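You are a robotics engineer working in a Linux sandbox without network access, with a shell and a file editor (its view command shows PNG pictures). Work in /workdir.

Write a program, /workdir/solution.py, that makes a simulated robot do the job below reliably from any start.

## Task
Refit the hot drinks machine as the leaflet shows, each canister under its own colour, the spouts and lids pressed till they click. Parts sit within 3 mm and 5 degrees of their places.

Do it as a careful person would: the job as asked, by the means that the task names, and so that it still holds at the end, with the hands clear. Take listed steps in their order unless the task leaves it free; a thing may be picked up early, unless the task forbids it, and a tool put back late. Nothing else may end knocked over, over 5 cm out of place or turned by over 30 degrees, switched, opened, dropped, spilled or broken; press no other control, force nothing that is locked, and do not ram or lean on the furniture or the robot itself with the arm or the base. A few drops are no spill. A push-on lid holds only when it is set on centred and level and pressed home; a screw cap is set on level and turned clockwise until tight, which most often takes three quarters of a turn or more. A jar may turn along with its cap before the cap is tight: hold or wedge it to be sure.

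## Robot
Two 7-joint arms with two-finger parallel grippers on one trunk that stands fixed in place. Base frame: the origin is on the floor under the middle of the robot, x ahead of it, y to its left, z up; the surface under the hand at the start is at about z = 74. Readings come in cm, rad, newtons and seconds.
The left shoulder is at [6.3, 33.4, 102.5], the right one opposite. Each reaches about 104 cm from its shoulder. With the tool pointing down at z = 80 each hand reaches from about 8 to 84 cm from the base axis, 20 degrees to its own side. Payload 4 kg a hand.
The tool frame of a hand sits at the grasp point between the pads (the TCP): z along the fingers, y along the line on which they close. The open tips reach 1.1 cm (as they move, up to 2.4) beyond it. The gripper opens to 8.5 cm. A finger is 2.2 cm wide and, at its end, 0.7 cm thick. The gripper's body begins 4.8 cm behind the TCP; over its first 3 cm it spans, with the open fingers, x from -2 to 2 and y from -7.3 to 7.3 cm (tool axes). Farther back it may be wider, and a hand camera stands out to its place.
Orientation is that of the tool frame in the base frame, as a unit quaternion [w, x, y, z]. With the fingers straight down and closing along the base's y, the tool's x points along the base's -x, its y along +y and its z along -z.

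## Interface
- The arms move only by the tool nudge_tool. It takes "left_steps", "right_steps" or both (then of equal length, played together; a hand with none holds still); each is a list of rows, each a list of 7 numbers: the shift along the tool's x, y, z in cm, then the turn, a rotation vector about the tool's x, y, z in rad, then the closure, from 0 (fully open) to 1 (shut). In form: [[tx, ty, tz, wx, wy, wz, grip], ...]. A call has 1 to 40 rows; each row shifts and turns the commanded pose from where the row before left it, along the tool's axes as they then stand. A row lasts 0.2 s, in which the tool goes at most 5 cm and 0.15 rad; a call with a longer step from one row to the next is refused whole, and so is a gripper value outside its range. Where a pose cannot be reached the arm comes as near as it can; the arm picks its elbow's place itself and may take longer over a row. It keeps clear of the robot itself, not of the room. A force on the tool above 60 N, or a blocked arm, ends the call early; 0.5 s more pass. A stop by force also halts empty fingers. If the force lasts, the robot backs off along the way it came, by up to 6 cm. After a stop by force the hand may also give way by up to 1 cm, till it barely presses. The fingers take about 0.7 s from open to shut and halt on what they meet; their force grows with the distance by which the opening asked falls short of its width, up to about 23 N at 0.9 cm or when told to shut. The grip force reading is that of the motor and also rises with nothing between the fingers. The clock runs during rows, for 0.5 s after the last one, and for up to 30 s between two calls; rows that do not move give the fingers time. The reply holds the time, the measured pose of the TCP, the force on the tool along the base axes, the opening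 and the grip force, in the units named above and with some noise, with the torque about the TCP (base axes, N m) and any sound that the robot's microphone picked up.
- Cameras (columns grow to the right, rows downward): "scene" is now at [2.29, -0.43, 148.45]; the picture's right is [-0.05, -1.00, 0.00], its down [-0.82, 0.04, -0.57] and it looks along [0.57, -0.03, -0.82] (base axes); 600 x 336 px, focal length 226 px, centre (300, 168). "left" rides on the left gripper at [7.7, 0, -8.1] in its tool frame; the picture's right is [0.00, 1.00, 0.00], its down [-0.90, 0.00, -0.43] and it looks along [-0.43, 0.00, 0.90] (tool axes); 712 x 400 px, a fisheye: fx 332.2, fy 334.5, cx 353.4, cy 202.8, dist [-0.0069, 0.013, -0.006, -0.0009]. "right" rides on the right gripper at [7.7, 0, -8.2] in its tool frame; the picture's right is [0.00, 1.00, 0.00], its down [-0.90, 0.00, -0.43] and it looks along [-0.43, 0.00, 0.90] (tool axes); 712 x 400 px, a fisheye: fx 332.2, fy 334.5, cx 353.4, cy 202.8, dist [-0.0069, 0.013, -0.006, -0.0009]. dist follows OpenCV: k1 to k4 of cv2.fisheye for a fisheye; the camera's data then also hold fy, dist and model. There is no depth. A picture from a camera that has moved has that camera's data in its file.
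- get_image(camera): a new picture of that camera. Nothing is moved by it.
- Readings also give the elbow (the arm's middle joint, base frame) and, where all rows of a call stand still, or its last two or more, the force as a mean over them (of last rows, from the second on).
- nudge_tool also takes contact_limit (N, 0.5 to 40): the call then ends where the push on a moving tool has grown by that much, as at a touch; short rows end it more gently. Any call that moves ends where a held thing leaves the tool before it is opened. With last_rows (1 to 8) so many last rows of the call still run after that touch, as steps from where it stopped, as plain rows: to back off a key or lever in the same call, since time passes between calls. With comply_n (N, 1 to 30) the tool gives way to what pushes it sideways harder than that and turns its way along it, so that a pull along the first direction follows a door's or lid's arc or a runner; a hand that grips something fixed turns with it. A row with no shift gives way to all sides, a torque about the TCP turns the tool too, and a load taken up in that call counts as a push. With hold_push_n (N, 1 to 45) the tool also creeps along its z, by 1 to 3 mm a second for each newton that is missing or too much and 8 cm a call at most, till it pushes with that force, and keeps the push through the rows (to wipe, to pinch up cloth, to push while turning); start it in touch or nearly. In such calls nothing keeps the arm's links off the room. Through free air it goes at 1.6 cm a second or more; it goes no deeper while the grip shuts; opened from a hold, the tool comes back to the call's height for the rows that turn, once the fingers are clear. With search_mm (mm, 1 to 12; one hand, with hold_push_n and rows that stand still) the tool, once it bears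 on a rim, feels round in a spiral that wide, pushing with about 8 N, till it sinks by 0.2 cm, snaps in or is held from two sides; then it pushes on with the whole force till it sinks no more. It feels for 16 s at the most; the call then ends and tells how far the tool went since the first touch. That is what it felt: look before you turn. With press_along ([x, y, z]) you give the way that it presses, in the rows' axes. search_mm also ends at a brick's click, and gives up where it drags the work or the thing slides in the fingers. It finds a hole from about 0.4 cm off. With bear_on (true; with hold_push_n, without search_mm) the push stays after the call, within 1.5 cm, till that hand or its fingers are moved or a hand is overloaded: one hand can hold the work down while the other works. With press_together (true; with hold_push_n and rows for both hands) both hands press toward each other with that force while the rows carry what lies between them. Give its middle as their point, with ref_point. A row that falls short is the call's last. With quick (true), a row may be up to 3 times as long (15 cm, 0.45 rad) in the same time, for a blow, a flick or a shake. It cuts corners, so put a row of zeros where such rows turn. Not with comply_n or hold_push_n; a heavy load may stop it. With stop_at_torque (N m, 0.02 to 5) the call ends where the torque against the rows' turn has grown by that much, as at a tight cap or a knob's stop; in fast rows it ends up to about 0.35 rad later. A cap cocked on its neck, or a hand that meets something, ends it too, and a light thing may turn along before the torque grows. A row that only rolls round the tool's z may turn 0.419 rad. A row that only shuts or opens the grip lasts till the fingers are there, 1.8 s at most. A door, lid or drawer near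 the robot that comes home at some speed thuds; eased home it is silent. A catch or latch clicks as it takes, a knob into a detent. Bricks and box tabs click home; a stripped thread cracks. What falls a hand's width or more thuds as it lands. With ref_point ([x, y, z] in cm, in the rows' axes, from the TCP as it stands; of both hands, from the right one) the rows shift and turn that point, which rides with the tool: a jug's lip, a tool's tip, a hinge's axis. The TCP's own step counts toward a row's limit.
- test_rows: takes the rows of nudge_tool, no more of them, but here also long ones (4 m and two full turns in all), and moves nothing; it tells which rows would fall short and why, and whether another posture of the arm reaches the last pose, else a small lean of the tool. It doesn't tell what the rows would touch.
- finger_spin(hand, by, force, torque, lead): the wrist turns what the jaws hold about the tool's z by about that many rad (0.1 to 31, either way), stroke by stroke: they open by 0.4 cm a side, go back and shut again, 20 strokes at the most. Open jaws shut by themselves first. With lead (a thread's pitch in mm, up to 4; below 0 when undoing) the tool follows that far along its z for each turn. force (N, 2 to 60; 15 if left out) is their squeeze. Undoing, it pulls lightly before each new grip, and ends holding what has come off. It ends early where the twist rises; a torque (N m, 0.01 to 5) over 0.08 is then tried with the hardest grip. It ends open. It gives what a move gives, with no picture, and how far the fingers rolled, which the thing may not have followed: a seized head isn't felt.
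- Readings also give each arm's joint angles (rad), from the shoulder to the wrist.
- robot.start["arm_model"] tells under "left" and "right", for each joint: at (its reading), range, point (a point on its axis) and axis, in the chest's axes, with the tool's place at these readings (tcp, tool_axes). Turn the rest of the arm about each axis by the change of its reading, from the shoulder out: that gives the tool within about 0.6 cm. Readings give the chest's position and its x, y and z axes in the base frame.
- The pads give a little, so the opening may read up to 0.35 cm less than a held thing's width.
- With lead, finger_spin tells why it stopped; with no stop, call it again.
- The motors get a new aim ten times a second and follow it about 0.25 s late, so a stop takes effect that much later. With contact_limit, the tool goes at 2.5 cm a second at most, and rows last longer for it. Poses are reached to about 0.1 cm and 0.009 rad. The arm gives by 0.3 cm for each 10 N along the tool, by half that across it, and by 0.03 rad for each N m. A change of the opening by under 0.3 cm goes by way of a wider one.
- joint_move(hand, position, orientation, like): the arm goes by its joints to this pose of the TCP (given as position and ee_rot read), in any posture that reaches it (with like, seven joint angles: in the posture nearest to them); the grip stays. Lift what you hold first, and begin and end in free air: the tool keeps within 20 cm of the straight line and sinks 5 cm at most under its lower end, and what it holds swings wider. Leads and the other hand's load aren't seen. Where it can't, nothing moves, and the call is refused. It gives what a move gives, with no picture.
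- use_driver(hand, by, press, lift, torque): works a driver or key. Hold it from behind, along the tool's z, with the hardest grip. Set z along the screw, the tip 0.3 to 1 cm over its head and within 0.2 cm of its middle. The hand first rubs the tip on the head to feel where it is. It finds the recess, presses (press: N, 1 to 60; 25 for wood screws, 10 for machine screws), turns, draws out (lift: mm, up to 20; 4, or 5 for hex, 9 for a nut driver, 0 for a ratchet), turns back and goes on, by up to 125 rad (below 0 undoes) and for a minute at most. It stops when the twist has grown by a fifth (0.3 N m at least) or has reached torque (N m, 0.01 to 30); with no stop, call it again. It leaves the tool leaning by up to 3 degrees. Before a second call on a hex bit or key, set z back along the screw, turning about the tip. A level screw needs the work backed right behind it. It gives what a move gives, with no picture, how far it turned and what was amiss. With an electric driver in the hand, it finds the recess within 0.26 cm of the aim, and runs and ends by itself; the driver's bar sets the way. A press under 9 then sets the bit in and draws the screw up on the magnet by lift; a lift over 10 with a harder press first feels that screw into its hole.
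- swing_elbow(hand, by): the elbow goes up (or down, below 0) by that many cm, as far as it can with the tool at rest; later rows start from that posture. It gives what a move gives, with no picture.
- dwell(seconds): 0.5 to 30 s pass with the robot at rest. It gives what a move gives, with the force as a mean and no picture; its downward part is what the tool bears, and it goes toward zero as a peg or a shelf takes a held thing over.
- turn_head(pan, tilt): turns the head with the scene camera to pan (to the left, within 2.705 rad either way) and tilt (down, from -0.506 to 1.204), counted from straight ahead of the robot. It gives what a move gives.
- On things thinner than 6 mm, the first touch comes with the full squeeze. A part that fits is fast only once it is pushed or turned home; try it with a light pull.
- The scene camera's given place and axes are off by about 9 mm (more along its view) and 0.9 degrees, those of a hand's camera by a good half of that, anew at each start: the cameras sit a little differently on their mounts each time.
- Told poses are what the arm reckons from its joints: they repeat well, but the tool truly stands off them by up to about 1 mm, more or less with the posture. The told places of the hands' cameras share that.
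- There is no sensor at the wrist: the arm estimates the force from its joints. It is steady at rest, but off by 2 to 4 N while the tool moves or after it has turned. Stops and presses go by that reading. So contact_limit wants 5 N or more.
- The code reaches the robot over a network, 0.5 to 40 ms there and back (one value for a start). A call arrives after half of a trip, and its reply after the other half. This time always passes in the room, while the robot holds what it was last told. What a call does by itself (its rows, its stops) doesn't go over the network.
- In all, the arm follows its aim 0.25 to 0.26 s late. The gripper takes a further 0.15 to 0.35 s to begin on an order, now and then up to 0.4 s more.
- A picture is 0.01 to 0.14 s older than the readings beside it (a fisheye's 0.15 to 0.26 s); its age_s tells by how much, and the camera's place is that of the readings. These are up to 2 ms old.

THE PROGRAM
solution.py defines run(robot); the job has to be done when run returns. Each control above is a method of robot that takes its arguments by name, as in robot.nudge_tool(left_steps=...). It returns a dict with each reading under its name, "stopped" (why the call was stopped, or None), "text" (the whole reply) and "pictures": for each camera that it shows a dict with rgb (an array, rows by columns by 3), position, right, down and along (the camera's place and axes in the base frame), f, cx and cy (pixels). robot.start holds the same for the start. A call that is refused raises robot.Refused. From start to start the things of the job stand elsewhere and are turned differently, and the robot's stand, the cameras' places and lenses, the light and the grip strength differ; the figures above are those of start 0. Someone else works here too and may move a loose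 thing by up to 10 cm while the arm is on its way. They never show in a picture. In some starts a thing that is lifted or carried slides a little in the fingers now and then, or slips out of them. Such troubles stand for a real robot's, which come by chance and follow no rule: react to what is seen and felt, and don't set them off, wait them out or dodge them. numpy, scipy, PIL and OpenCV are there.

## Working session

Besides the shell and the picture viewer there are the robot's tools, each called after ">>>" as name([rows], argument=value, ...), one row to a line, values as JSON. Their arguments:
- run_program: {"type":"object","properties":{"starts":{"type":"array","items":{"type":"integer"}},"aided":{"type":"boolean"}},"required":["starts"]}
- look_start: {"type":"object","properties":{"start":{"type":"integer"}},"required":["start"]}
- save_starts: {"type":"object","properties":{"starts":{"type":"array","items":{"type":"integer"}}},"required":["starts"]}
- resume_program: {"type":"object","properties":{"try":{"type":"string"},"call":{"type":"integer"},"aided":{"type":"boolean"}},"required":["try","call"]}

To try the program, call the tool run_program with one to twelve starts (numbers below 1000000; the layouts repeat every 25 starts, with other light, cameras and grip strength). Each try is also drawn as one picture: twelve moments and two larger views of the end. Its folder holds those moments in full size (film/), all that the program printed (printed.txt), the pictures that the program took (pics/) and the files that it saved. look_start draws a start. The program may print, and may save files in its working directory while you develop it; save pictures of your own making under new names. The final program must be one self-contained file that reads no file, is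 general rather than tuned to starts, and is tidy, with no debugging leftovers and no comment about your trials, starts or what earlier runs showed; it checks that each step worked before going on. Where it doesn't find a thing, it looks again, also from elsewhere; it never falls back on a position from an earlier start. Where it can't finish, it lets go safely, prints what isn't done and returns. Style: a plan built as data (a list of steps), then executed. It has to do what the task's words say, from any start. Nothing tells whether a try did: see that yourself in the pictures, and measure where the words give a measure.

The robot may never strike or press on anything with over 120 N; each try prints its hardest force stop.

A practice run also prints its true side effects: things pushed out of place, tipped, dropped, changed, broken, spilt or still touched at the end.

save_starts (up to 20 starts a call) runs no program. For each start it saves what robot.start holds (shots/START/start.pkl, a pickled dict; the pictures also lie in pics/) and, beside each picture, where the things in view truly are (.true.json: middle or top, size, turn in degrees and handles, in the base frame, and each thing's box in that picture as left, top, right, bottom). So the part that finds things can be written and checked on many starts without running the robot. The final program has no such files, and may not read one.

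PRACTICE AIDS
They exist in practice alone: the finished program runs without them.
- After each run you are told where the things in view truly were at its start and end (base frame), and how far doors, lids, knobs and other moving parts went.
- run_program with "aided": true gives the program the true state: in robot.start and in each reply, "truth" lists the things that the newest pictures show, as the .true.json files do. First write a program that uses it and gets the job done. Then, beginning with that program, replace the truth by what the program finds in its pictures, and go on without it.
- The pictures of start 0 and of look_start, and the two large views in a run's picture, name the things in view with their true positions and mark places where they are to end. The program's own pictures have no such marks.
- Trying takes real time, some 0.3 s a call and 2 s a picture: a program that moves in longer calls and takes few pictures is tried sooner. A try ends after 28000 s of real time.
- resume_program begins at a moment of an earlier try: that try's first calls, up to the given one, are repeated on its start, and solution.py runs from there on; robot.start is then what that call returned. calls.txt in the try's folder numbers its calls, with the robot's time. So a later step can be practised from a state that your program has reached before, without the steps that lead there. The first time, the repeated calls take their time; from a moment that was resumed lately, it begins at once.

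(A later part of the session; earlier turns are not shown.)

```bash
cd /workdir; md5sum solution.py /tmp/final_v2.py; wc -l src/* solution.py; diff -r src /tmp/src_c10b && echo same; ls runs | tail -5
```

```text
a4b566d5284b48ce5fbbb380901712dd  solution.py
a4b566d5284b48ce5fbbb380901712dd  /tmp/final_v2.py
   197 src/a_geom.py
   203 src/b_shapes.py
   284 src/c_vision.py
   195 src/d_arm.py
   154 src/e_world.py
   109 src/f_planner.py
   278 src/g_grasps.py
   467 src/h_job.py
    58 src/i_plan.py
  1930 solution.py
  3875 total
same
023_start220
023_start221
023_start222
023_start224
024_start212
```

```bash
cd /workdir; cat src/d_arm.py src/e_world.py
```

```text
# ---------------------------------------------------------------- the arms' joints

class Arm:
    """Kinematics of one arm, for many postures at once."""

    def __init__(self, start, hand):
        model = start["arm_model"][hand]
        chest = placed(start["chest position"], start["chest axes"])
        self.zero = np.array(model["at"])
        self.low, self.high = np.array(model["range"]).T
        self.points = apply(chest, model["point"])
        self.axes = unit(np.array(model["axis"])) @ chest[:3, :3].T
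        self.screws = np.zeros((7, 1, 4, 4))
        self.screws[:, 0, :3, :3] = np.cross(np.eye(3), self.axes[:, None])
        self.screws[:, 0, :3, 3] = np.cross(self.points, self.axes)
        self.tool = chest @ placed(model["tcp"], model["tool_axes"])
        self.side = 1 if hand == "left" else -1

    def forward(self, joints):
        """Tool poses, and a point on each joint's axis with that axis."""
        angles = (np.atleast_2d(joints) - self.zero).T[..., None, None]
        steps = np.eye(4) + np.sin(angles) * self.screws + (1 - np.cos(angles)) * (self.screws @ self.screws)
        poses = np.stack(list(itertools.accumulate(steps, np.matmul)), 1)
        points, axes = np.moveaxis(poses[..., :3, :3] @ np.dstack([self.points, self.axes]), 3, 0)
        return poses[:, -1] @ self.tool, points + poses[..., :3, 3], axes

    def solve(self, poses, seeds, rounds, margin, ease=np.ones(7)):
        """The postures next to the seeds that give the poses, and which of them do."""
        poses = np.reshape(poses, (-1, 4, 4))
        low, high = self.low + margin, self.high - margin
        joints = np.clip(np.broadcast_to(seeds, (len(poses), 7)), low, high)
        for _ in range(rounds):
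            tools, points, axes = self.forward(joints)
            error = np.c_[(poses[:, :3, 3] - tools[:, :3, 3]) / 30,
                          Rotation.from_matrix(poses[:, :3, :3] @ tools[:, :3, :3].transpose(0, 2, 1)).as_rotvec()]
            size = np.linalg.norm(error, axis=1)
            if size.max() < 1e-3:
                break
            slopes = np.concatenate([np.cross(axes, tools[:, None, :3, 3] - points) / 30, axes], 2) * ease[:, None]
            for _ in range(2):
                step = ease * (slopes @ np.linalg.solve(slopes.transpose(0, 2, 1) @ slopes + 2e-3 * np.eye(6),
                                                        error[..., None]))[..., 0]
                slopes = slopes * ~(((joints >= high) & (step > 0)) | ((joints <= low) & (step < 0)))[..., None]
            joints = np.clip(joints + step / np.maximum(1, abs(step).max(1, keepdims=True) / 0.4), low, high)
        return joints, size < 3e-3

    def track(self, poses, joints):
        """The postures that the arm passes through along the poses; None if it can't, or if its wrist turns over."""
        postures, first = [], joints
        for pose in poses:
            (joints,), (reached,) = self.solve(pose, joints, 8, 0.02)
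            if not reached or joints[3] < 0.25:
                return None
            postures.append(joints)
        before, after = (abs(posture[4]) > (2.3 if posture[5] > 0 else 1.4) for posture in (first, joints))
        return None if after and not before else np.array(postures)

    def wrist(self, poses):
        """The way from the shoulder to the wrist."""
        return poses[..., :3, 3] - 31 * poses[..., :3, 2] - self.points[1]

    def within_reach(self, poses):
        return abs(np.linalg.norm(self.wrist(poses), axis=-1) - 48.7) < 24.2

    def bearing(self, poses):
        wrists = self.wrist(poses)
        return np.degrees(np.arctan2(wrists[..., 1], wrists[..., 0]))

    def roll(self, poses, joints=None):
        """How far the tool is wound from the middle of its range; given a posture, on that one's side."""
        roll = wrap(heading_of(poses) - self.bearing(poses) + 180)
        if joints is not None:
            now = -self.side * np.degrees(joints[6] + joints[4] * np.cos(joints[5]))
            roll = now + wrap(roll - now)
        return roll

    def guess(self, poses, joints=None):
        """Postures with the elbow up for the poses, and which of them reach."""
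        poses = np.reshape(poses, (-1, 4, 4))
        seeds = np.tile([0, 0.4, 0, 1.5, 0, 1.2, 0], (len(poses), 1))
        seeds[:, [0, 6]] = -self.side * np.radians(np.c_[self.bearing(poses), self.roll(poses, joints)])
        postures, reached = self.solve(poses, seeds, 30, 0.07, np.array([1, 1, 0.35, 1, 1, 1, 1]))
        return postures, reached & (postures[:, 3] > 0.3)

    def links(self, joints):
        """Balls along the arm from its foot to the wrist, for each posture."""
        points = self.forward(joints)[1]
        ends = [points[:, 1] - (0, 0, 28), points[:, 1], points[:, 3], points[:, 5]]
        spots = np.stack([a + (b - a) * share for a, b in zip(ends, ends[1:]) for share in np.arange(1, 8) / 7], 1)
        return np.dstack([spots, np.full(spots.shape[:2], 6.0)])


class Trouble(Exception):
    """Something didn't go as planned."""


class Slid(Exception):
    """The held part has moved in the fingers."""


class Hand:
    """One arm with its gripper and camera: its last readings, and the calls that move it."""

    def __init__(self, robot, name):
        self.robot, self.name, self.arm = robot, name, Arm(robot.start, name)
        self.closure, self.mount, self.clicked = 0.0, np.zeros(6), False
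        self.load, self.grasp, self.source = None, None, None  # the part held, how, and where it stood
        self.parking = shift(28, 66 * self.arm.side, 110)
        self.parked = self.arm.guess(self.parking @ pointing(self.arm.bearing(self.parking) - 90))[0][0]
        self.read(robot.start)
        picture = robot.start["pictures"][name]
        axes = [picture[axis] for axis in ("right", "down", "along")]
        self.told = inverse(self.pose) @ placed(picture["position"], axes)

    @property
    def camera(self):
        """The camera's pose in the tool frame: as told, and corrected for how it sits on its mount."""
        return self.told @ twist(self.mount)

    def read(self, reply):
        self.pose = shift(*reply[self.name + "_position"])
        self.pose[:3, :3] = Rotation.from_quat(np.roll(reply[self.name + "_ee_rot"], -1)).as_matrix()
        self.joints = np.array(reply[self.name + "_joint angles"])
        self.opening = reply[self.name + "_grip_width"]
        self.force = np.array(reply[self.name + "_force"])  # dev
        self.clicked |= any(word in str(reply.get("heard")) for word in ("snap", "click"))
        return reply.get("stopped") or ("out of reach" if "out of reach" in reply.get("text", "") else None)

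    def rows(self, poses):
        return [[*untwist(inverse(a) @ b).tolist(), self.closure] for a, b in zip([self.pose, *poses], poses)]

    def follow(self, poses, rest=2, **guards):
        """Goes through the poses and comes to rest; returns why it stopped early, if it did."""
        rows = self.rows(list(poses)) + [[0.0] * 6 + [self.closure]] * rest
        for first in range(0, len(rows), 40):
            stopped = self.read(self.robot.nudge_tool(**{self.name + "_steps": rows[first:first + 40]}, **guards))
            if stopped:
                return stopped
        return None

    def glide(self, goal, corners=(), stride=0.5, limit=7):
        """Goes slowly to a near pose, and stops at a touch; returns why it stopped, if it did."""
        return self.follow(sweep(self.pose, goal, corners, stride=stride), contact_limit=limit)

    def feel(self, force, way, **search):
        """Presses that way (in the base's axes) with the force."""
        return self.follow([], 5, hold_push_n=force, press_along=(way @ self.pose[:3, :3]).tolist(), **search)

    def balls(self):
        """The hand and its load, in the tool frame."""
        balls = hand_balls(round(self.opening, 1))
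        return np.r_[balls, carried(self.load.kind.balls, inverse(self.grasp.tool))[0]] if self.load else balls

    def carrying(self):
        return [(self.load.kind.solids, self.pose @ inverse(self.grasp.tool))] if self.load else []

    def can_follow(self, poses):
        sparse = list(poses)[::-1][::1 + len(poses) // 40][::-1]
        return "fall short" not in self.robot.test_rows(**{self.name + "_steps": self.rows(sparse)})["text"]

    def set_jaws(self, opening):
        closure = float(np.clip(1 - opening / WIDEST, 0, 1))
        if closure != self.closure:
            self.closure = closure
            self.follow([], 1)

    def take_posture(self, joints):
        pose = self.arm.forward(joints)[0][0]
        quaternion = np.roll(Rotation.from_matrix(pose[:3, :3]).as_quat(), 1)
        with contextlib.suppress(self.robot.Refused):
            self.read(self.robot.joint_move(hand=self.name, position=pose[:3, 3].tolist(),
                                            orientation=quaternion.tolist(), like=list(joints)))

    def view(self, reply=None):
        return View((reply or self.robot.get_image(camera=self.name))["pictures"][self.name], self)


def sweep(start, goal, corners=(), spin=None, stride=4.0):
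    """Poses from start to goal by way of the corners, turning about the vertical by spin degrees."""
    spin = wrap(heading_of(goal) - heading_of(start)) if spin is None else spin
    rest = untwist(inverse(turn("z", spin) @ start) @ goal)[3:]
    points = np.array([start[:3, 3], *corners, goal[:3, 3]])
    lengths = np.linalg.norm(np.diff(points, axis=0), axis=1)
    shares = np.linalg.norm(np.diff(points[:, :2], axis=0), axis=1)
    shares[len(shares) // 2] += 1e-3
    shares /= shares.sum()
    angle = np.radians(abs(spin)) + np.linalg.norm(rest)
    counts = np.ceil(np.maximum(lengths / stride, shares * angle / min(0.13, stride / 20))).astype(int)
    marks = np.concatenate([leg + np.arange(1, count + 1) / count for leg, count in enumerate(np.maximum(counts, 1))])
    done = np.interp(marks, range(len(points)), np.r_[0, shares.cumsum()])[:, None]
    poses = np.tile(np.eye(4), (len(marks), 1, 1))
    poses[:, :3, :3] = (Rotation.from_rotvec(done * (0, 0, np.radians(spin))).as_matrix() @ start[:3, :3]
                        @ Rotation.from_rotvec(done * rest).as_matrix())
    poses[:, :3, 3] = np.array([np.interp(marks, range(len(points)), column) for column in points.T]).T
    return poses
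# ---------------------------------------------------------------- what stands where

@dataclass(eq=False)
class Part:
    kind: Kind
    pose: np.ndarray = None  # None while it is held or not found
    step: object = None  # the step that it has completed
    pushes: int = 0  # since it was last set down
    trace: np.ndarray = None  # the place near which it has to be looked for again


def convinces(share, count):
    """Whether a fit with that support shows a part."""
    return share > 0.62 + 4 / max(count, 1)


class World:
    """The machine and the parts as last seen."""

    def __init__(self, hands, kinds):
        self.hands, self.machine, self.sightings = hands, None, []
        self.parts = [Part(kind) for kind in kinds]
        self.room = room_shape()
        self.worktop = None  # the stretch of the table that is known to bear things

    def other(self, hand):
        return self.hands[1 - self.hands.index(hand)]

    @property
    def loose(self):
        return [part for part in self.parts if part.pose is not None and part.step is None]

    @property
    def table(self):
        return self.machine[2, 3]

    def bodies(self, *without):
        """The machine and the parts that are neither held nor lost, as (solids, pose)."""
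        return [(MACHINE, self.machine)] + [(part.kind.solids, part.pose) for part in self.parts
                                            if part.pose is not None and part not in without]

    def find_machine(self, view):
        chart = Chart([view], (25, 90), (-80, 80), TABLE)
        for guess in chart.search(stencil(MACHINE, np.eye(4), ("black",)), np.arange(-42, 43, 6), 4):
            pose, share, count = refine(MACHINE, guess, [view], (1, 1, 1, 0.015, 0.015, 0.05),
                                        ((10, 7, 5), (4, 3, 2, 1.5)))
            if share > 0.65 and count > 80:
                self.machine = shift(*pose[:3, 3]) @ turn("z", yaw_of(pose))
                return True
        return False

    def calibrate(self, view):
        """Adds a sighting of the machine, and finds its pose and the cameras' mounts from all so far."""
        pose, share, count = refine(MACHINE, self.machine, [view], (1, 1, 1, 0.012, 0.012, 0.02),
                                    ((14, 10, 7), (5, 4, 3), (2, 1.5, 1.5)))
        note("calibrate", view.hand.name, round(share, 2), count, np.round(untwist(inverse(self.machine) @ pose), 3))  # dev
        if share < 0.65 or count < 60:
            return
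        centre = shift(2, 0, 12)
        self.sightings.append((view, inverse(view.pose) @ pose @ centre))

        def unpack(values):
            return shift(*values[:3]) @ turn("z", values[3]), dict(zip(self.hands, values[4:].reshape(2, 6)))

        def misfit(values):
            machine, mounts = unpack(values)
            errors = [untwist(inverse(machine @ centre) @ seen.tool @ seen.hand.told @ twist(mounts[seen.hand]) @ local)
                      / np.repeat([0.06, 0.003], 3) / max(1, np.linalg.norm(local[:3, 3]) / 30)
                      for seen, local in self.sightings]
            return np.r_[np.concatenate(errors), values[4:] / np.tile([0.5, 0.5, 0.9, 0.01, 0.01, 0.01], 2),
                         (values[2] - TABLE) / 0.3]

        first = np.r_[self.machine[:3, 3], yaw_of(self.machine), np.concatenate([hand.mount for hand in self.hands])]
        self.machine, mounts = unpack(optimize.least_squares(misfit, first, loss="soft_l1", f_scale=2, x_scale="jac").x)
        for hand in self.hands:
            hand.mount = mounts[hand]

    def mark_out(self):
        """Learns from where the parts stand how far the table and the free space reach."""
        corners = [part.pose[:2, 3] for part in self.loose] + list(apply(self.machine, MACHINE[0].corners)[:, :2])
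        self.worktop = ConvexHull(corners).equations
        points = [apply(inverse(self.machine) @ part.pose, part.kind.balls[:, :3]) for part in self.loose]
        self.room = room_shape(max([22.5] + [x + 0.3 - z / 2 for part in points for x, y, z in part if -40 < y < -11]))

    def has_room(self, kind, pose, *without):
        """Whether a part could be there: over the table, before the leaflet, and not in another thing."""
        nests = [part for part in self.parts if {part.kind, kind} == {SPOUT, HOLDER}]
        others = [part for part in self.parts if part.pose is not None and part not in (*without, *nests)]
        middle = apply(inverse(self.machine) @ pose, [kind.hull.middle])
        return (middle[0, 0] > EDGE and self.room[-1].gap(middle)[0] > -2
                and clearance(carried(kind.balls, pose), self.bodies(*without, *nests))[0] > -0.5
                and not any(part.kind.encloses(inverse(part.pose) @ pose, kind)
                            or kind.encloses(inverse(pose) @ part.pose, part.kind) for part in others))

    def settle(self, kind, pose, views, *without):
        """The pose, near the given one, of a part that rests on something level; with its support."""
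        if kind is SPOUT and pose[2, 2] > 0.999 and pose[2, 3] < self.table + 0.7:
            holders = [part for part in self.loose if part.kind is HOLDER]
            nested = any(HOLDER.encloses(inverse(holder.pose) @ pose, SPOUT) for holder in holders)
            pose = shift(*pose[:2, 3], self.table + 0.5 * nested)
        spreads = (0.6, 0.6, 0, 0, 0, 0.12 * (len(kind.yaws(pose)) > 1))
        guesses = [pose, pose @ turn("z", 180)] if kind in (TEA, COFFEE) and pose[2, 2] > 0.9 else [pose]
        fits = [refine(kind.solids, guess, views, spreads, ((8, 6), (4, 3, 2, 1.5)), self.bodies(*without))
                for guess in guesses]
        return max(fits, key=lambda found: (found[1] - 0.5) * found[2] + 3 * (found is fits[0]))

    def perch(self, kind, pose, views):
        """The pose, near the given one, of a part that leans on something; with its support."""
        return refine(kind.solids, pose, views, (1, 1, 1, 0.25, 0.25, 0.25), ((16, 12, 9), (7, 5, 4), (3, 2, 1.5)),
                      self.bodies(), shift(*apply(pose, kind.hull.middle)))

    def candidates(self, kind, chart, views, tries, wanted):
        """Fits (merit, pose) at the likeliest places of the chart, until as many as wanted are beyond doubt."""
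        raised = chart.table > self.table
        locate = self.perch if raised else self.settle
        for rest in kind.rests if kind is SPOUT or self.worktop is not None else [UPRIGHT]:
            paints = kind.paints if rest is UPRIGHT else (kind.solids[0].paint,)
            peaks = chart.search(stencil(kind.solids, rest, paints), kind.yaws(rest), 40)
            places = (place for place in peaks if raised or self.has_room(kind, place @ rest))
            turns = range(0, 360, 30) if kind is FUNNEL and rest is kind.rests[1] else (0,)
            certain = set()
            for place in itertools.islice(places, tries):
                pose, share, count = max((locate(kind, place @ turn("z", yaw) @ rest, views) for yaw in turns),
                                         key=lambda found: found[1])
                if convinces(share, count):
                    yield share - 12 / count + 0.05 * (rest is UPRIGHT and kind is not SPOUT), pose
                if share > 0.8:
                    certain.add(tuple(pose[:2, 3].round()))
                if len(certain) == wanted:
                    break

    def find_parts(self, parts, views, middle, reach, heights=()):
        """Looks for the parts within reach (x, y) of the middle: on the table, then at the heights over it."""
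        xs, ys = np.c_[middle[:2] - reach, middle[:2] + reach]
        for bias, tries, height in ((4, 4, 0), (1, 16, 0), (4, 12, 0), *((2, 4, height) for height in heights)):
            missing = [part for part in parts if part.pose is None]
            if not missing:
                return
            chart = Chart(views, xs, ys, self.table + height, self.bodies(), bias)
            kinds = collections.Counter(part.kind for part in missing)
            found = [(merit, pose, kind) for kind in kinds
                     for merit, pose in self.candidates(kind, chart, views, tries, kinds[kind])]
            for _, pose, kind in sorted(found, key=lambda candidate: -candidate[0]):
                part = next((part for part in missing if part.kind is kind and part.pose is None), None)
                if part and self.has_room(kind, pose):
                    part.pose = pose
                    note("found", kind.name, np.round(pose[:3, 3], 2), round(yaw_of(pose)), round(pose[2, 2], 1), round(_, 2), tries, height)  # dev

    def find_on_machine(self, part, views, seats):
        """Looks for a part that has fallen into one of the seats, or onto the machine's shelf or deck."""
        fits = [self.perch(part.kind, seat, views) for seat in seats]
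        note("seats", part.kind.name, [(round(share, 2), count) for _, share, count in fits])  # dev
        part.pose = next((pose for pose, share, count in fits if convinces(share, count)), None)
        self.find_parts([part], views, apply(self.machine, (6, 0, 0)), (16, 16), LEDGES)
```

```bash
cd /workdir; cat src/h_job.py
```

```text
# ---------------------------------------------------------------- doing the job

# Where each hand looks first: eye and target in the machine's frame, and heading; mirrored for the right hand.
SURVEY = [((-16, 24, 40), (-2, 22, 0), 0), ((-19, 3, 29), (0, 0, 11), 0), ((-14, -15, 24), (0, 0, 14), 55),
          ((2, 5, 48), (5, 17, 0), 90), ((22, 25, 44), (10, 22, 0), 180)]
# Where they look for what is still missing.
SECOND_LOOK = [((28, 27, 36), (31, 12, 0), -90), ((8, 22, 30), (12, 16, 0), -90), ((-20, 0, 26), (-8, 0, 0), 0),
               ((-8, 34, 34), (-2, 36, 0), 0), ((12, 34, 34), (22, 34, 0), 0)]
# Where they look for what has fallen onto the machine.
OVER_MACHINE = [((-15, 7, 36), (2, 0, 16), -10), ((-2, 16, 46), (6, 0, 18), -60)]
DOWN = np.array([0, 0, -1.0])
PERCHES = (1.2, 3.4)  # heights at which a fallen part may lie on other things
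MOVES = 12  # the most that one step may take


class Job:
    """Carries out the plan's steps, checking each."""

    def __init__(self, robot, plan):
        self.robot, self.plan = robot, plan
        self.hands = [Hand(robot, name) for name in HANDS]
        self.world = World(self.hands, [HOLDER] + [step.kind for step in plan])
        self.planner = Planner(self.world)

    @contextlib.contextmanager
    def reporting(self, doing):
        """Tells of a trouble instead of ending on it."""
        try:
            yield
        except (Trouble, self.robot.Refused) as trouble:
            print(f"{doing}: {trouble}")
            note("TROUBLE", trouble)  # dev
            self.world.machine is not None and snapshot(self)  # dev

    # ------------------------------------------------------------ getting about

    def travel(self, hand, goal):
        """Takes the hand to the goal along a free way; False if there is none."""
        planner, balls = self.planner, hand.balls()
        posture = planner.better_posture(hand, balls, planner.obstacles())
        if posture is not None:
            note("posture", hand.joints, posture)  # dev
            hand.take_posture(posture)
        routes = planner.routes(hand, hand.pose, hand.joints, goal, balls, planner.obstacles(), now=True)
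        for poses, _ in itertools.islice(routes, 4):
            if hand.can_follow(poses):
                stopped = hand.follow(poses, 3)
                note("travel", hand.name, len(poses), np.round(apart(hand.pose, goal), 2), stopped)  # dev
                if stopped:
                    raise Trouble(stopped)
                return True
            note("cannot follow")  # dev
        return False

    def reach(self, stance, goal):
        hand = stance.hand
        self.planner.tried.append(stance)
        if not self.travel(hand, goal) and not hand.load:
            self.park(hand)
            self.travel(hand, goal)
        if np.any(np.array(apart(hand.pose, goal)) > (1.5, 10)):
            raise Trouble(f"no free way for the {hand.name} hand")

    def park(self, hand):
        spot = hand.parking
        if np.linalg.norm(hand.pose[:3, 3] - spot[:3, 3]) > 5:
            roll = np.clip(hand.arm.roll(hand.pose, hand.joints), -150, 150)
            for share in (1, 0.6, 0):
                if self.travel(hand, spot @ pointing(hand.arm.bearing(spot) + share * roll - 180)):
                    return
            raise Trouble(f"no free way for the {hand.name} hand")

    def back_off(self, hand):
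        hand.follow([hand.pose @ shift(0, 0, -depth) for depth in (0.5, 1.1, 2, 3.5, 5.3, HOVER)])

    # ------------------------------------------------------------ looking

    def look(self, hand, eye, target, heading):
        """The view from the eye or a place near it; None if the hand can't get there."""
        with self.reporting("looking round"):
            self.park(self.world.other(hand))
            for pose in itertools.islice(self.planner.viewpoints(hand, eye, target, heading), 3):
                if self.travel(hand, pose):
                    return hand.view()
        return None

    def tour(self, stations):
        """The views from the stations, first with one hand and then, mirrored, with the other."""
        for hand in self.hands:
            side, machine = hand.arm.side, self.world.machine
            for eye, target, heading in stations:
                places = apply(machine, np.multiply([eye, target], (1, side, 1)))
                view = self.look(hand, *places, yaw_of(machine) + side * heading)
                if view:
                    yield view

    def find_machine(self):
        views = [hand.view(self.robot.start) for hand in self.hands]
        for hand, (heading, lean) in itertools.product(self.hands, ((0, 20), (-30, 10), (30, 10), (0, 35))):
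            if any(self.world.find_machine(view) for view in views):
                return views
            hand.follow(sweep(hand.pose, shift(*hand.pose[:3, 3]) @ pointing(heading, lean)))
            views = [hand.view()]
        raise Trouble("the machine is nowhere to be seen")

    def survey(self):
        world, views = self.world, []
        for view in itertools.chain(self.find_machine(), self.tour(SURVEY)):
            views.append(view)
            world.calibrate(view)
        for view in views:
            view.pose = view.tool @ view.hand.camera
        note("machine", world.machine[:3, 3], yaw_of(world.machine), [hand.mount for hand in self.hands])  # dev
        self.search(world.parts, views)
        world.mark_out()

    def search(self, parts, views=()):
        """Finds the parts that are missing anywhere on the table, looking from more places if need be."""
        more = self.tour(SECOND_LOOK if views else [SURVEY[0], SURVEY[3], SURVEY[4], *SECOND_LOOK])
        views, area = list(views) or list(itertools.islice(more, 3)), (apply(self.world.machine, (8, -3, 0)), (36, 52))
        self.world.find_parts(parts, views, *area)
        while any(part.pose is None and part.kind.grips for part in parts):
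            new = list(itertools.islice(more, 3))
            views += new
            self.world.find_parts(parts, views, *area, () if new else PERCHES)
            if not new:
                return

    def track_down(self, part):
        """Looks from several sides for a part that lies near its trace or on the machine, whichever way up."""
        spot, part.pose, part.trace = np.r_[part.trace[:2], self.world.table], None, None
        hands = sorted(self.hands, key=lambda hand: -hand.arm.side * spot[1])
        views = (self.look(hand, apply(shift(*spot) @ turn("z", heading), (-9, 0, 29)), spot, heading)
                 for hand in hands for heading in (0, 90 * hand.arm.side, -90 * hand.arm.side, 180))
        self.world.find_parts([part], list(itertools.islice(filter(None, views), 3)), spot, (22, 22), PERCHES)
        if part.pose is None:
            seats = [step.home(self.world) for step in self.plan if step.kind is part.kind and not self.is_done(step)]
            self.world.find_on_machine(part, list(self.tour(OVER_MACHINE)), seats)

    def observe(self, hand, target):
        """Takes a picture, finds the target's exact place in it and follows up parts that have been moved."""
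        world, view = self.world, hand.view()
        for part in sorted(world.loose, key=lambda part: part is not target):
            before = part.pose
            pose, share, count = world.settle(part.kind, before, [view], part)
            if part is target:  # dev
                note("observe", part.kind.name, round(share, 2), count, np.round(untwist(inverse(before) @ pose), 2), truth(part.kind, pose))  # dev
            if share > 0.55 and (part is target or apart(before, pose)[0] > 1):
                part.pose = pose
            elif share < 0.4 and count > 40 or part is target:
                part.pose = None
                world.find_parts([part], [view], before[:3, 3], (18, 18))
                note("moved?", part.kind.name, round(share, 2), count, np.round(before[:3, 3], 1), part.pose is not None)  # dev
                if part.pose is None and (part is not target or share > 0.35):
                    part.pose = pose if part is target else before
                elif part.pose is None or part.pose[2, 2] < before[2, 2] - 0.1:
                    part.trace = before[:3, 3]

    def register(self, hand):
        """A picture whose place is corrected by the machine's edges in it."""
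        world, view = self.world, hand.view()
        seen, share, count = refine(MACHINE, world.machine, [view], (0.1, 0.1, 0.1, 0.004, 0.004, 0.004),
                                    ((5, 3, 2, 1.5),), world.bodies()[1:] + hand.carrying(), view.pose)
        fix = world.machine @ inverse(seen) if share > 0.5 and count > 40 else np.eye(4)
        note("register", round(share, 2), count, np.round(untwist(inverse(shift(*hand.pose[:3, 3])) @ fix @ shift(*hand.pose[:3, 3])), 3))  # dev
        view.pose, view.tool = fix @ view.pose, fix @ view.tool
        return view

    def check_load(self, hand, view):
        """Finds how the part sits in the fingers now; True if it has slid."""
        kind, grasp = hand.load.kind, hand.grasp
        expected = view.tool @ inverse(grasp.tool)
        frame = shift(*apply(expected, grasp.point))
        frame[:3, :3] = view.tool[:3, :3]
        bodies = self.world.bodies()
        fits = [refine(kind.solids, shift(0, 0, -sag) @ expected, [view], (0.04, 0.06, 0.04, 0.01, 0.015, 0.015),
                       ((5, 3, 2, 1.5),), bodies, frame) for sag in (0, 0.3, 0.6)]
        fits.append(refine(kind.solids, expected, [view], (0.5, 0.1, 0.5, 0.04, 0.15, 0.06),
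                           ((22, 16, 11), (8, 5, 3), (2, 1.5)), bodies, frame))
        pose, share, _ = fits[np.argmax([share for _, share, _ in fits] - np.array([0, 0.08, 0.14, 0.25]))]
        note("load", kind.name, _, "firm %.2f" % fits[0][1], "sag %.2f %.2f" % (fits[1][1], fits[2][1]), "loose %.2f" % fits[3][1], np.round(untwist(inverse(frame) @ pose @ inverse(expected) @ frame), 2), truth(kind, pose))  # dev
        if share < 0.4:
            raise Trouble(f"the {kind.name} isn't in the fingers as it should be")
        hand.grasp = Grasp(inverse(pose) @ view.tool, grasp.point, grasp.width)
        return np.any(np.array(apart(expected, pose)) > (0.45, 4))

    # ------------------------------------------------------------ handling

    def pick_up(self, part, stance):
        world, hand, grasp = self.world, stance.hand, stance.grasp
        hold = inverse(part.pose) @ stance.tool
        self.park(world.other(hand))
        hand.set_jaws(stance.opening)
        self.reach(stance, stance.tool @ shift(0, 0, -HOVER))
        self.observe(hand, part)
        if part.pose is None or np.any(np.array(apart(part.pose @ hold, stance.tool)) > (1.0, 8)):
            raise Trouble(f"the {part.kind.name} has been moved")
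        tool = part.pose @ hold
        if not self.planner.is_free(part, tool, stance.opening):
            raise Trouble(f"no room for the fingers at the {part.kind.name}")
        if hand.glide(tool, [apply(tool, (0, 0, -3.5))]):
            raise Trouble(f"the fingers met something at the {part.kind.name}")
        pose, share, _ = world.settle(part.kind, part.pose, [hand.view()], part)
        note("close", round(share, 2), _, np.round(untwist(inverse(part.pose) @ pose), 2), truth(part.kind, pose))  # dev
        if share < 0.35 or apart(pose, part.pose)[0] > 0.6:
            part.trace = part.pose[:3, 3]
            raise Trouble(f"the {part.kind.name} has been moved")
        hand.set_jaws(0)
        note("grip", hand.name, part.kind.name, hand.opening, hand.force)  # dev
        if abs(hand.opening - grasp.width) > 0.45:
            raise Trouble(f"the fingers missed the {part.kind.name}")
        view, pose = hand.view(), tool @ inverse(grasp.tool)
        frame = shift(*apply(pose, grasp.point)) @ turn("z", heading_of(tool))
        spreads = (0.1, 0.2, 0, 0, 0, 0.04 * (len(part.kind.yaws(pose)) > 1))
        pose, *_ = refine(part.kind.solids, pose, [view], spreads, ((10, 6), (4, 3, 2, 1.5)), world.bodies(part), frame)
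        note("held", np.round(_, 2), np.round(untwist(inverse(frame) @ pose @ grasp.tool @ inverse(tool) @ frame), 2), truth(part.kind, pose))  # dev
        hand.load, hand.grasp, hand.source = part, Grasp(inverse(pose) @ hand.pose, grasp.point, grasp.width), pose
        part.pose = None
        way = stance.way[::-1] @ inverse(stance.tool) @ hand.pose
        stopped = hand.glide(way[-1], way[:-1, :3, 3], limit=12)
        if stopped:
            raise Trouble(stopped)

    def aim(self, hand, step, goal):
        """Looks at the held part and its seat; returns the tool's pose at which it sits there."""
        world, view = self.world, self.register(hand)
        if self.check_load(hand, view):
            raise Slid
        base = next((part for part in world.parts if step and part.step and part.kind is step.onto
                     and abs(part.step.seat[1] - step.seat[1]) < 1), None)
        if base:
            held = [(hand.load.kind.solids, view.tool @ inverse(hand.grasp.tool))]
            spreads = (0.05, 0.1, 0, 0, 0, 0.01 * bool(base.kind.folds))
            pose, share, _ = refine(base.kind.solids, base.pose, [view], spreads, ((5, 3, 2, 1.5),),
                                    world.bodies(base) + held)
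            note("base", base.kind.name, round(share, 2), _, np.round(pose[:3, 3] - base.pose[:3, 3], 2), truth(base.kind, pose))  # dev
            base.pose = pose if share > 0.5 else base.pose
            goal = base.pose @ inverse(base.step.home(world)) @ goal
        return hand.pose @ inverse(view.tool) @ goal @ hand.grasp.tool

    def tuck_in(self, hand, tool, step):
        """Dips one corner of a flat part into its frame, feels for the wall beside it and levels the part there.

        Returns the tool's pose at which the part goes down along that wall."""
        side, (x, y) = hand.arm.side, step.corner
        corner = shift(*apply(step.goal(self.world), (x, side * y, 0))) @ turn("z", yaw_of(self.world.machine))
        outward, hold = side * corner[:3, 1], inverse(corner) @ tool
        hand.glide(corner @ shift(0, -0.35 * side, 0.3) @ turn("x", -3 * side) @ hold, stride=0.3)
        start = hand.pose
        hand.glide(shift(*outward) @ start, stride=0.1, limit=6)
        wall = side * ((hand.pose[:3, 3] - start[:3, 3]) @ outward - 0.38)
        hand.glide(corner @ shift(0, wall, 0.3) @ hold, stride=0.2)
        note("tuck", round(wall, 2), hand.force)  # dev
        return corner @ shift(0, wall, 0) @ hold

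    def grip_higher(self, hand, opening):
        """Takes a part that stands in its seat a little higher up, so that the fingertips have room below."""
        grasp, before = hand.grasp, hand.pose
        hand.set_jaws(opening)
        hand.glide(shift(0, 0, 0.35) @ before, stride=0.2)
        hand.set_jaws(0)
        hand.grasp = Grasp(grasp.tool @ inverse(before) @ hand.pose, grasp.point, grasp.width)

    def set_in(self, hand, stance, step):
        """From just over the seat, lowers the part and presses it home; True if it got there."""
        raised = shift(*stance.way[-1, :3, 3] - stance.tool[:3, 3])
        tool = self.aim(hand, step, stance.part)
        for _ in range(3):
            if hand.glide(raised @ tool):
                return False
            last, tool = tool, self.aim(hand, step, stance.part)
            note("aim", np.round(tool[:3, 3] - stance.tool[:3, 3], 2), np.round(apart(last, tool), 2))  # dev
            if apart(last, tool)[0] < 0.2:
                break
        hand.clicked = False
        entry = self.tuck_in(hand, tool, step) if step.corner else tool
        hand.glide(shift(0, 0, -0.6) @ entry, [(*entry[:2, 3], hand.pose[2, 3] - 0.1)], 0.2, 6)
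        note("touch", np.round(hand.pose[:3, 3] - tool[:3, 3], 2), hand.force, hand.clicked)  # dev
        if step.corner:
            hand.glide(shift(*1.3 * (tool - hand.pose)[:2, 3]) @ hand.pose, stride=0.1)  # a bit more, as the arm gives
            note("centred", np.round(hand.pose[:3, 3] - tool[:3, 3], 2), hand.force)  # dev
        elif (step.clicks or hand.pose[2, 3] - tool[2, 3] > 0.25) and not hand.clicked:
            hand.feel(16 if step.clicks else 10, DOWN, search_mm=3)
            note("felt", np.round(hand.pose[:3, 3] - tool[:3, 3], 2), hand.force, hand.clicked)  # dev
        if step.clicks:
            hand.glide(shift(0, 0, -1.0) @ hand.pose, (), 0.1, 14)
            note("press", np.round(hand.pose[:3, 3] - tool[:3, 3], 2), hand.force, hand.clicked)  # dev
        if step.clicks and not hand.clicked and hand.pose[2, 3] - tool[2, 3] < 0.3:
            self.grip_higher(hand, stance.opening)
            hand.glide(shift(0, 0, -1.0) @ hand.pose, (), 0.1, 14)
            note("again", np.round(hand.pose[:3, 3] - tool[:3, 3], 2), hand.force, hand.clicked)  # dev
        if hand.clicked if step.clicks else hand.pose[2, 3] - tool[2, 3] < 0.25:
            return True
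        hand.glide(raised @ tool, limit=15)
        return False

    def let_go(self, hand, opening, pose):
        """Opens the fingers, leaving the part at about that pose, and draws the hand back."""
        part = hand.load
        hand.set_jaws(opening)
        part.pose, hand.load = pose, None
        self.back_off(hand)

    def deliver(self, move, step):
        """Takes the held part to its place; True if that is the step's seat and it went in."""
        hand, part, stance = move.pick.hand, move.part, move.place
        for _ in range(5):
            with contextlib.suppress(Slid):
                self.reach(stance, stance.way[0] @ inverse(stance.grasp.tool) @ hand.grasp.tool)
                if not move.final:
                    if self.check_load(hand, hand.view()):
                        raise Slid
                    break
                for pose in stance.way[1:-1]:
                    hand.glide(pose @ inverse(stance.grasp.tool) @ hand.grasp.tool)
                if self.set_in(hand, stance, step):
                    self.let_go(hand, stance.opening, step.goal(self.world))
                    return True
            note("slid or stuck")  # dev
            hand.glide(stance.way[0] @ inverse(stance.grasp.tool) @ hand.grasp.tool, stance.way[:0:-1, :3, 3], limit=12)
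            stance = self.planner.restance(hand, stance.part, step.way if move.final else LIFT)
            if stance is None:
                raise Trouble(f"the {part.kind.name} can't be set down as it is held")
        else:
            raise Trouble(f"the {part.kind.name} doesn't go in")
        self.put_down(hand, stance)
        return False

    def put_down(self, hand, stance):
        tool = stance.part @ hand.grasp.tool
        hand.glide(shift(0, 0, 1) @ tool)
        hand.glide(shift(0, 0, -0.7) @ tool, (), 0.2, 5)
        part = hand.load
        self.let_go(hand, stance.opening, part.kind.rested(stance.part, self.world.table))
        self.observe(hand, part)

    def push_home(self, part, step):
        world = self.world
        stance = self.planner.pusher(part, step)
        if stance is None:
            raise Trouble(f"no way to push the {part.kind.name} home")
        hand = stance.hand
        self.park(world.other(hand))
        hand.set_jaws(0)
        self.reach(stance, stance.way[0])
        hand.glide(stance.way[-1], stance.way[1:-1, :3, 3])
        forward = world.machine[:3, 0]
        hand.glide(shift(*0.8 * forward) @ stance.tool, (), 0.3, 8)
        note("pushed", np.round(hand.pose[:3, 3] - stance.tool[:3, 3], 2), hand.force)  # dev
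        part.pose, part.pushes = step.home(world), part.pushes + 1
        hand.glide(shift(*-1.5 * forward) @ hand.pose)
        hand.set_jaws(WIDEST)
        self.back_off(hand)
        return hand

    def inspect(self, hand, part, step):
        """Finds a part that should be in its seat, from a second place if need be, and notes whether it is."""
        kind, home, others = part.kind, step.home(self.world), self.world.bodies(part)
        widths, spin = ((12, 8, 5), (3, 2, 1.5)), 0.04 * bool(kind.folds)
        part.pose = home
        for again in (True, False):
            view = self.register(hand)
            level = refine(kind.solids, home, [view], (0.3, 0.3, 0.03, 0, 0, spin), widths, others)
            free = refine(kind.solids, level[0], [view], (0.4, 0.4, 0.4, 0.1, 0.1, spin), widths, others)
            pose, share, _ = free if free[1] > level[1] + 0.2 else level
            note("inspect", kind.name, _, "level %.2f" % level[1], np.round(untwist(inverse(home) @ level[0]), 2), "free %.2f" % free[1], np.round(untwist(inverse(home) @ free[0]), 2), truth(kind, pose))  # dev
            if share > 0.4 and np.all(np.array(kind.misfit(pose, home)) < (0.4, 4)):
                part.pose, part.step = pose, step
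                return
            if not (again and self.look(hand, apply(home, (-15, 0, 17)), home[:3, 3], yaw_of(home))):
                break
        part.pose, part.trace = (pose, None) if share > 0.4 else (None, home[:3, 3])

    def still_holds(self, hand):
        hand.follow([], 2)
        try:
            return hand.opening > hand.grasp.width - 0.6 and self.check_load(hand, hand.view()) is not None
        except Trouble:
            return hand.opening > 0.6

    def unload(self, hand):
        """Puts what the hand holds back, or on another free spot of the table; leaves a trace if it has fallen."""
        world, part = self.world, hand.load
        spots = [hand.source] * bool(hand.source[2, 3] < world.table + 5)
        for spot in itertools.chain(spots, itertools.islice(self.planner.spots(part, hand.pose[:3, 3]), 40)):
            stances = (self.planner.restance(hand, shift(0, 0, rise) @ spot, LIFT) for rise in (0, 0.9))
            stance = next(filter(None, stances), None)
            if stance:
                if not self.still_holds(hand):
                    break
                with self.reporting(part.kind.name):
                    if self.travel(hand, stance.way[0]):
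                        self.put_down(hand, stance)
                if hand.load is None:
                    return
        if self.still_holds(hand):
            hand.glide(shift(0, 0, world.table - hand.pose[2, 3]) @ hand.pose, limit=6)
        self.let_go(hand, hand.opening + 1.5 + hand.grasp.width * (hand.opening < 0.1), None)
        part.trace = (hand.source[:3, 3] + 2 * hand.pose[:3, 3]) / 3

    def recover(self):
        """After a trouble: sets down what a hand still holds, and draws the fingers back."""
        for hand in self.hands:
            with self.reporting("letting go"):
                if hand.load:
                    self.unload(hand)
                if self.planner.is_hemmed_in(hand):
                    hand.set_jaws(min(WIDEST, hand.opening + 1.2))
                    self.back_off(hand)

    # ------------------------------------------------------------ the steps

    def is_done(self, step):
        return any(part.step is step for part in self.world.parts)

    def spares(self, kind):
        """The loose parts of that kind. What has been lost is looked for first."""
        for part in self.world.parts:
            if part.trace is not None:
                self.track_down(part)
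        parts = [part for part in self.world.parts if part.kind is kind and part.step is None]
        if all(part.pose is None for part in parts):
            self.search(parts)
        if all(part.pose is None for part in parts):
            raise Trouble(f"the {kind.name} is nowhere to be seen")
        return [part for part in parts if part.pose is not None]

    def advance(self, step, parts):
        """Makes one move toward the step with one of the parts."""
        world, part = self.world, parts[0]
        if part.pushes > 1 or not (step.slides and step.is_under_way(world, part.pose)):
            snapshot(self)  # dev
            move = self.planner.plan(parts, step)
            if move is None:
                for part in parts:
                    part.trace = part.pose[:3, 3]
                raise Trouble("no way to take it to its place")
            part, hand = move.part, move.pick.hand
            note("move", part.kind.name, move.pick.hand.name, move.final, "%.1f" % move.cost, *["%d/%d" % (heading_of(s.tool), np.degrees(np.arctan2(-s.tool[2, 0], -s.tool[2, 2]))) for s in (move.pick, move.place)], move.pick.grasp.width, move.pick.opening, move.place.opening)  # dev
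            self.pick_up(part, move.pick)
            part.pushes = 0
            if not self.deliver(move, step):
                return
        if step.slides:
            hand = self.push_home(part, step)
        self.inspect(hand, part, step)

    def fit(self, step):
        self.planner.tried.clear()
        for _ in range(MOVES):
            parts = self.spares(step.kind)
            with self.reporting(step.kind.name):
                self.advance(step, parts)
                if self.is_done(step):
                    return
                continue
            self.recover()
        raise Trouble(f"the {step.kind.name} can't be fitted")

    def withdraw(self):
        """Leaves both hands empty and clear of everything."""
        if self.world.machine is not None:
            if any(hand.load for hand in self.hands):
                self.recover()
            for hand in self.hands:
                with self.reporting("withdrawing"):
                    self.park(hand)
```

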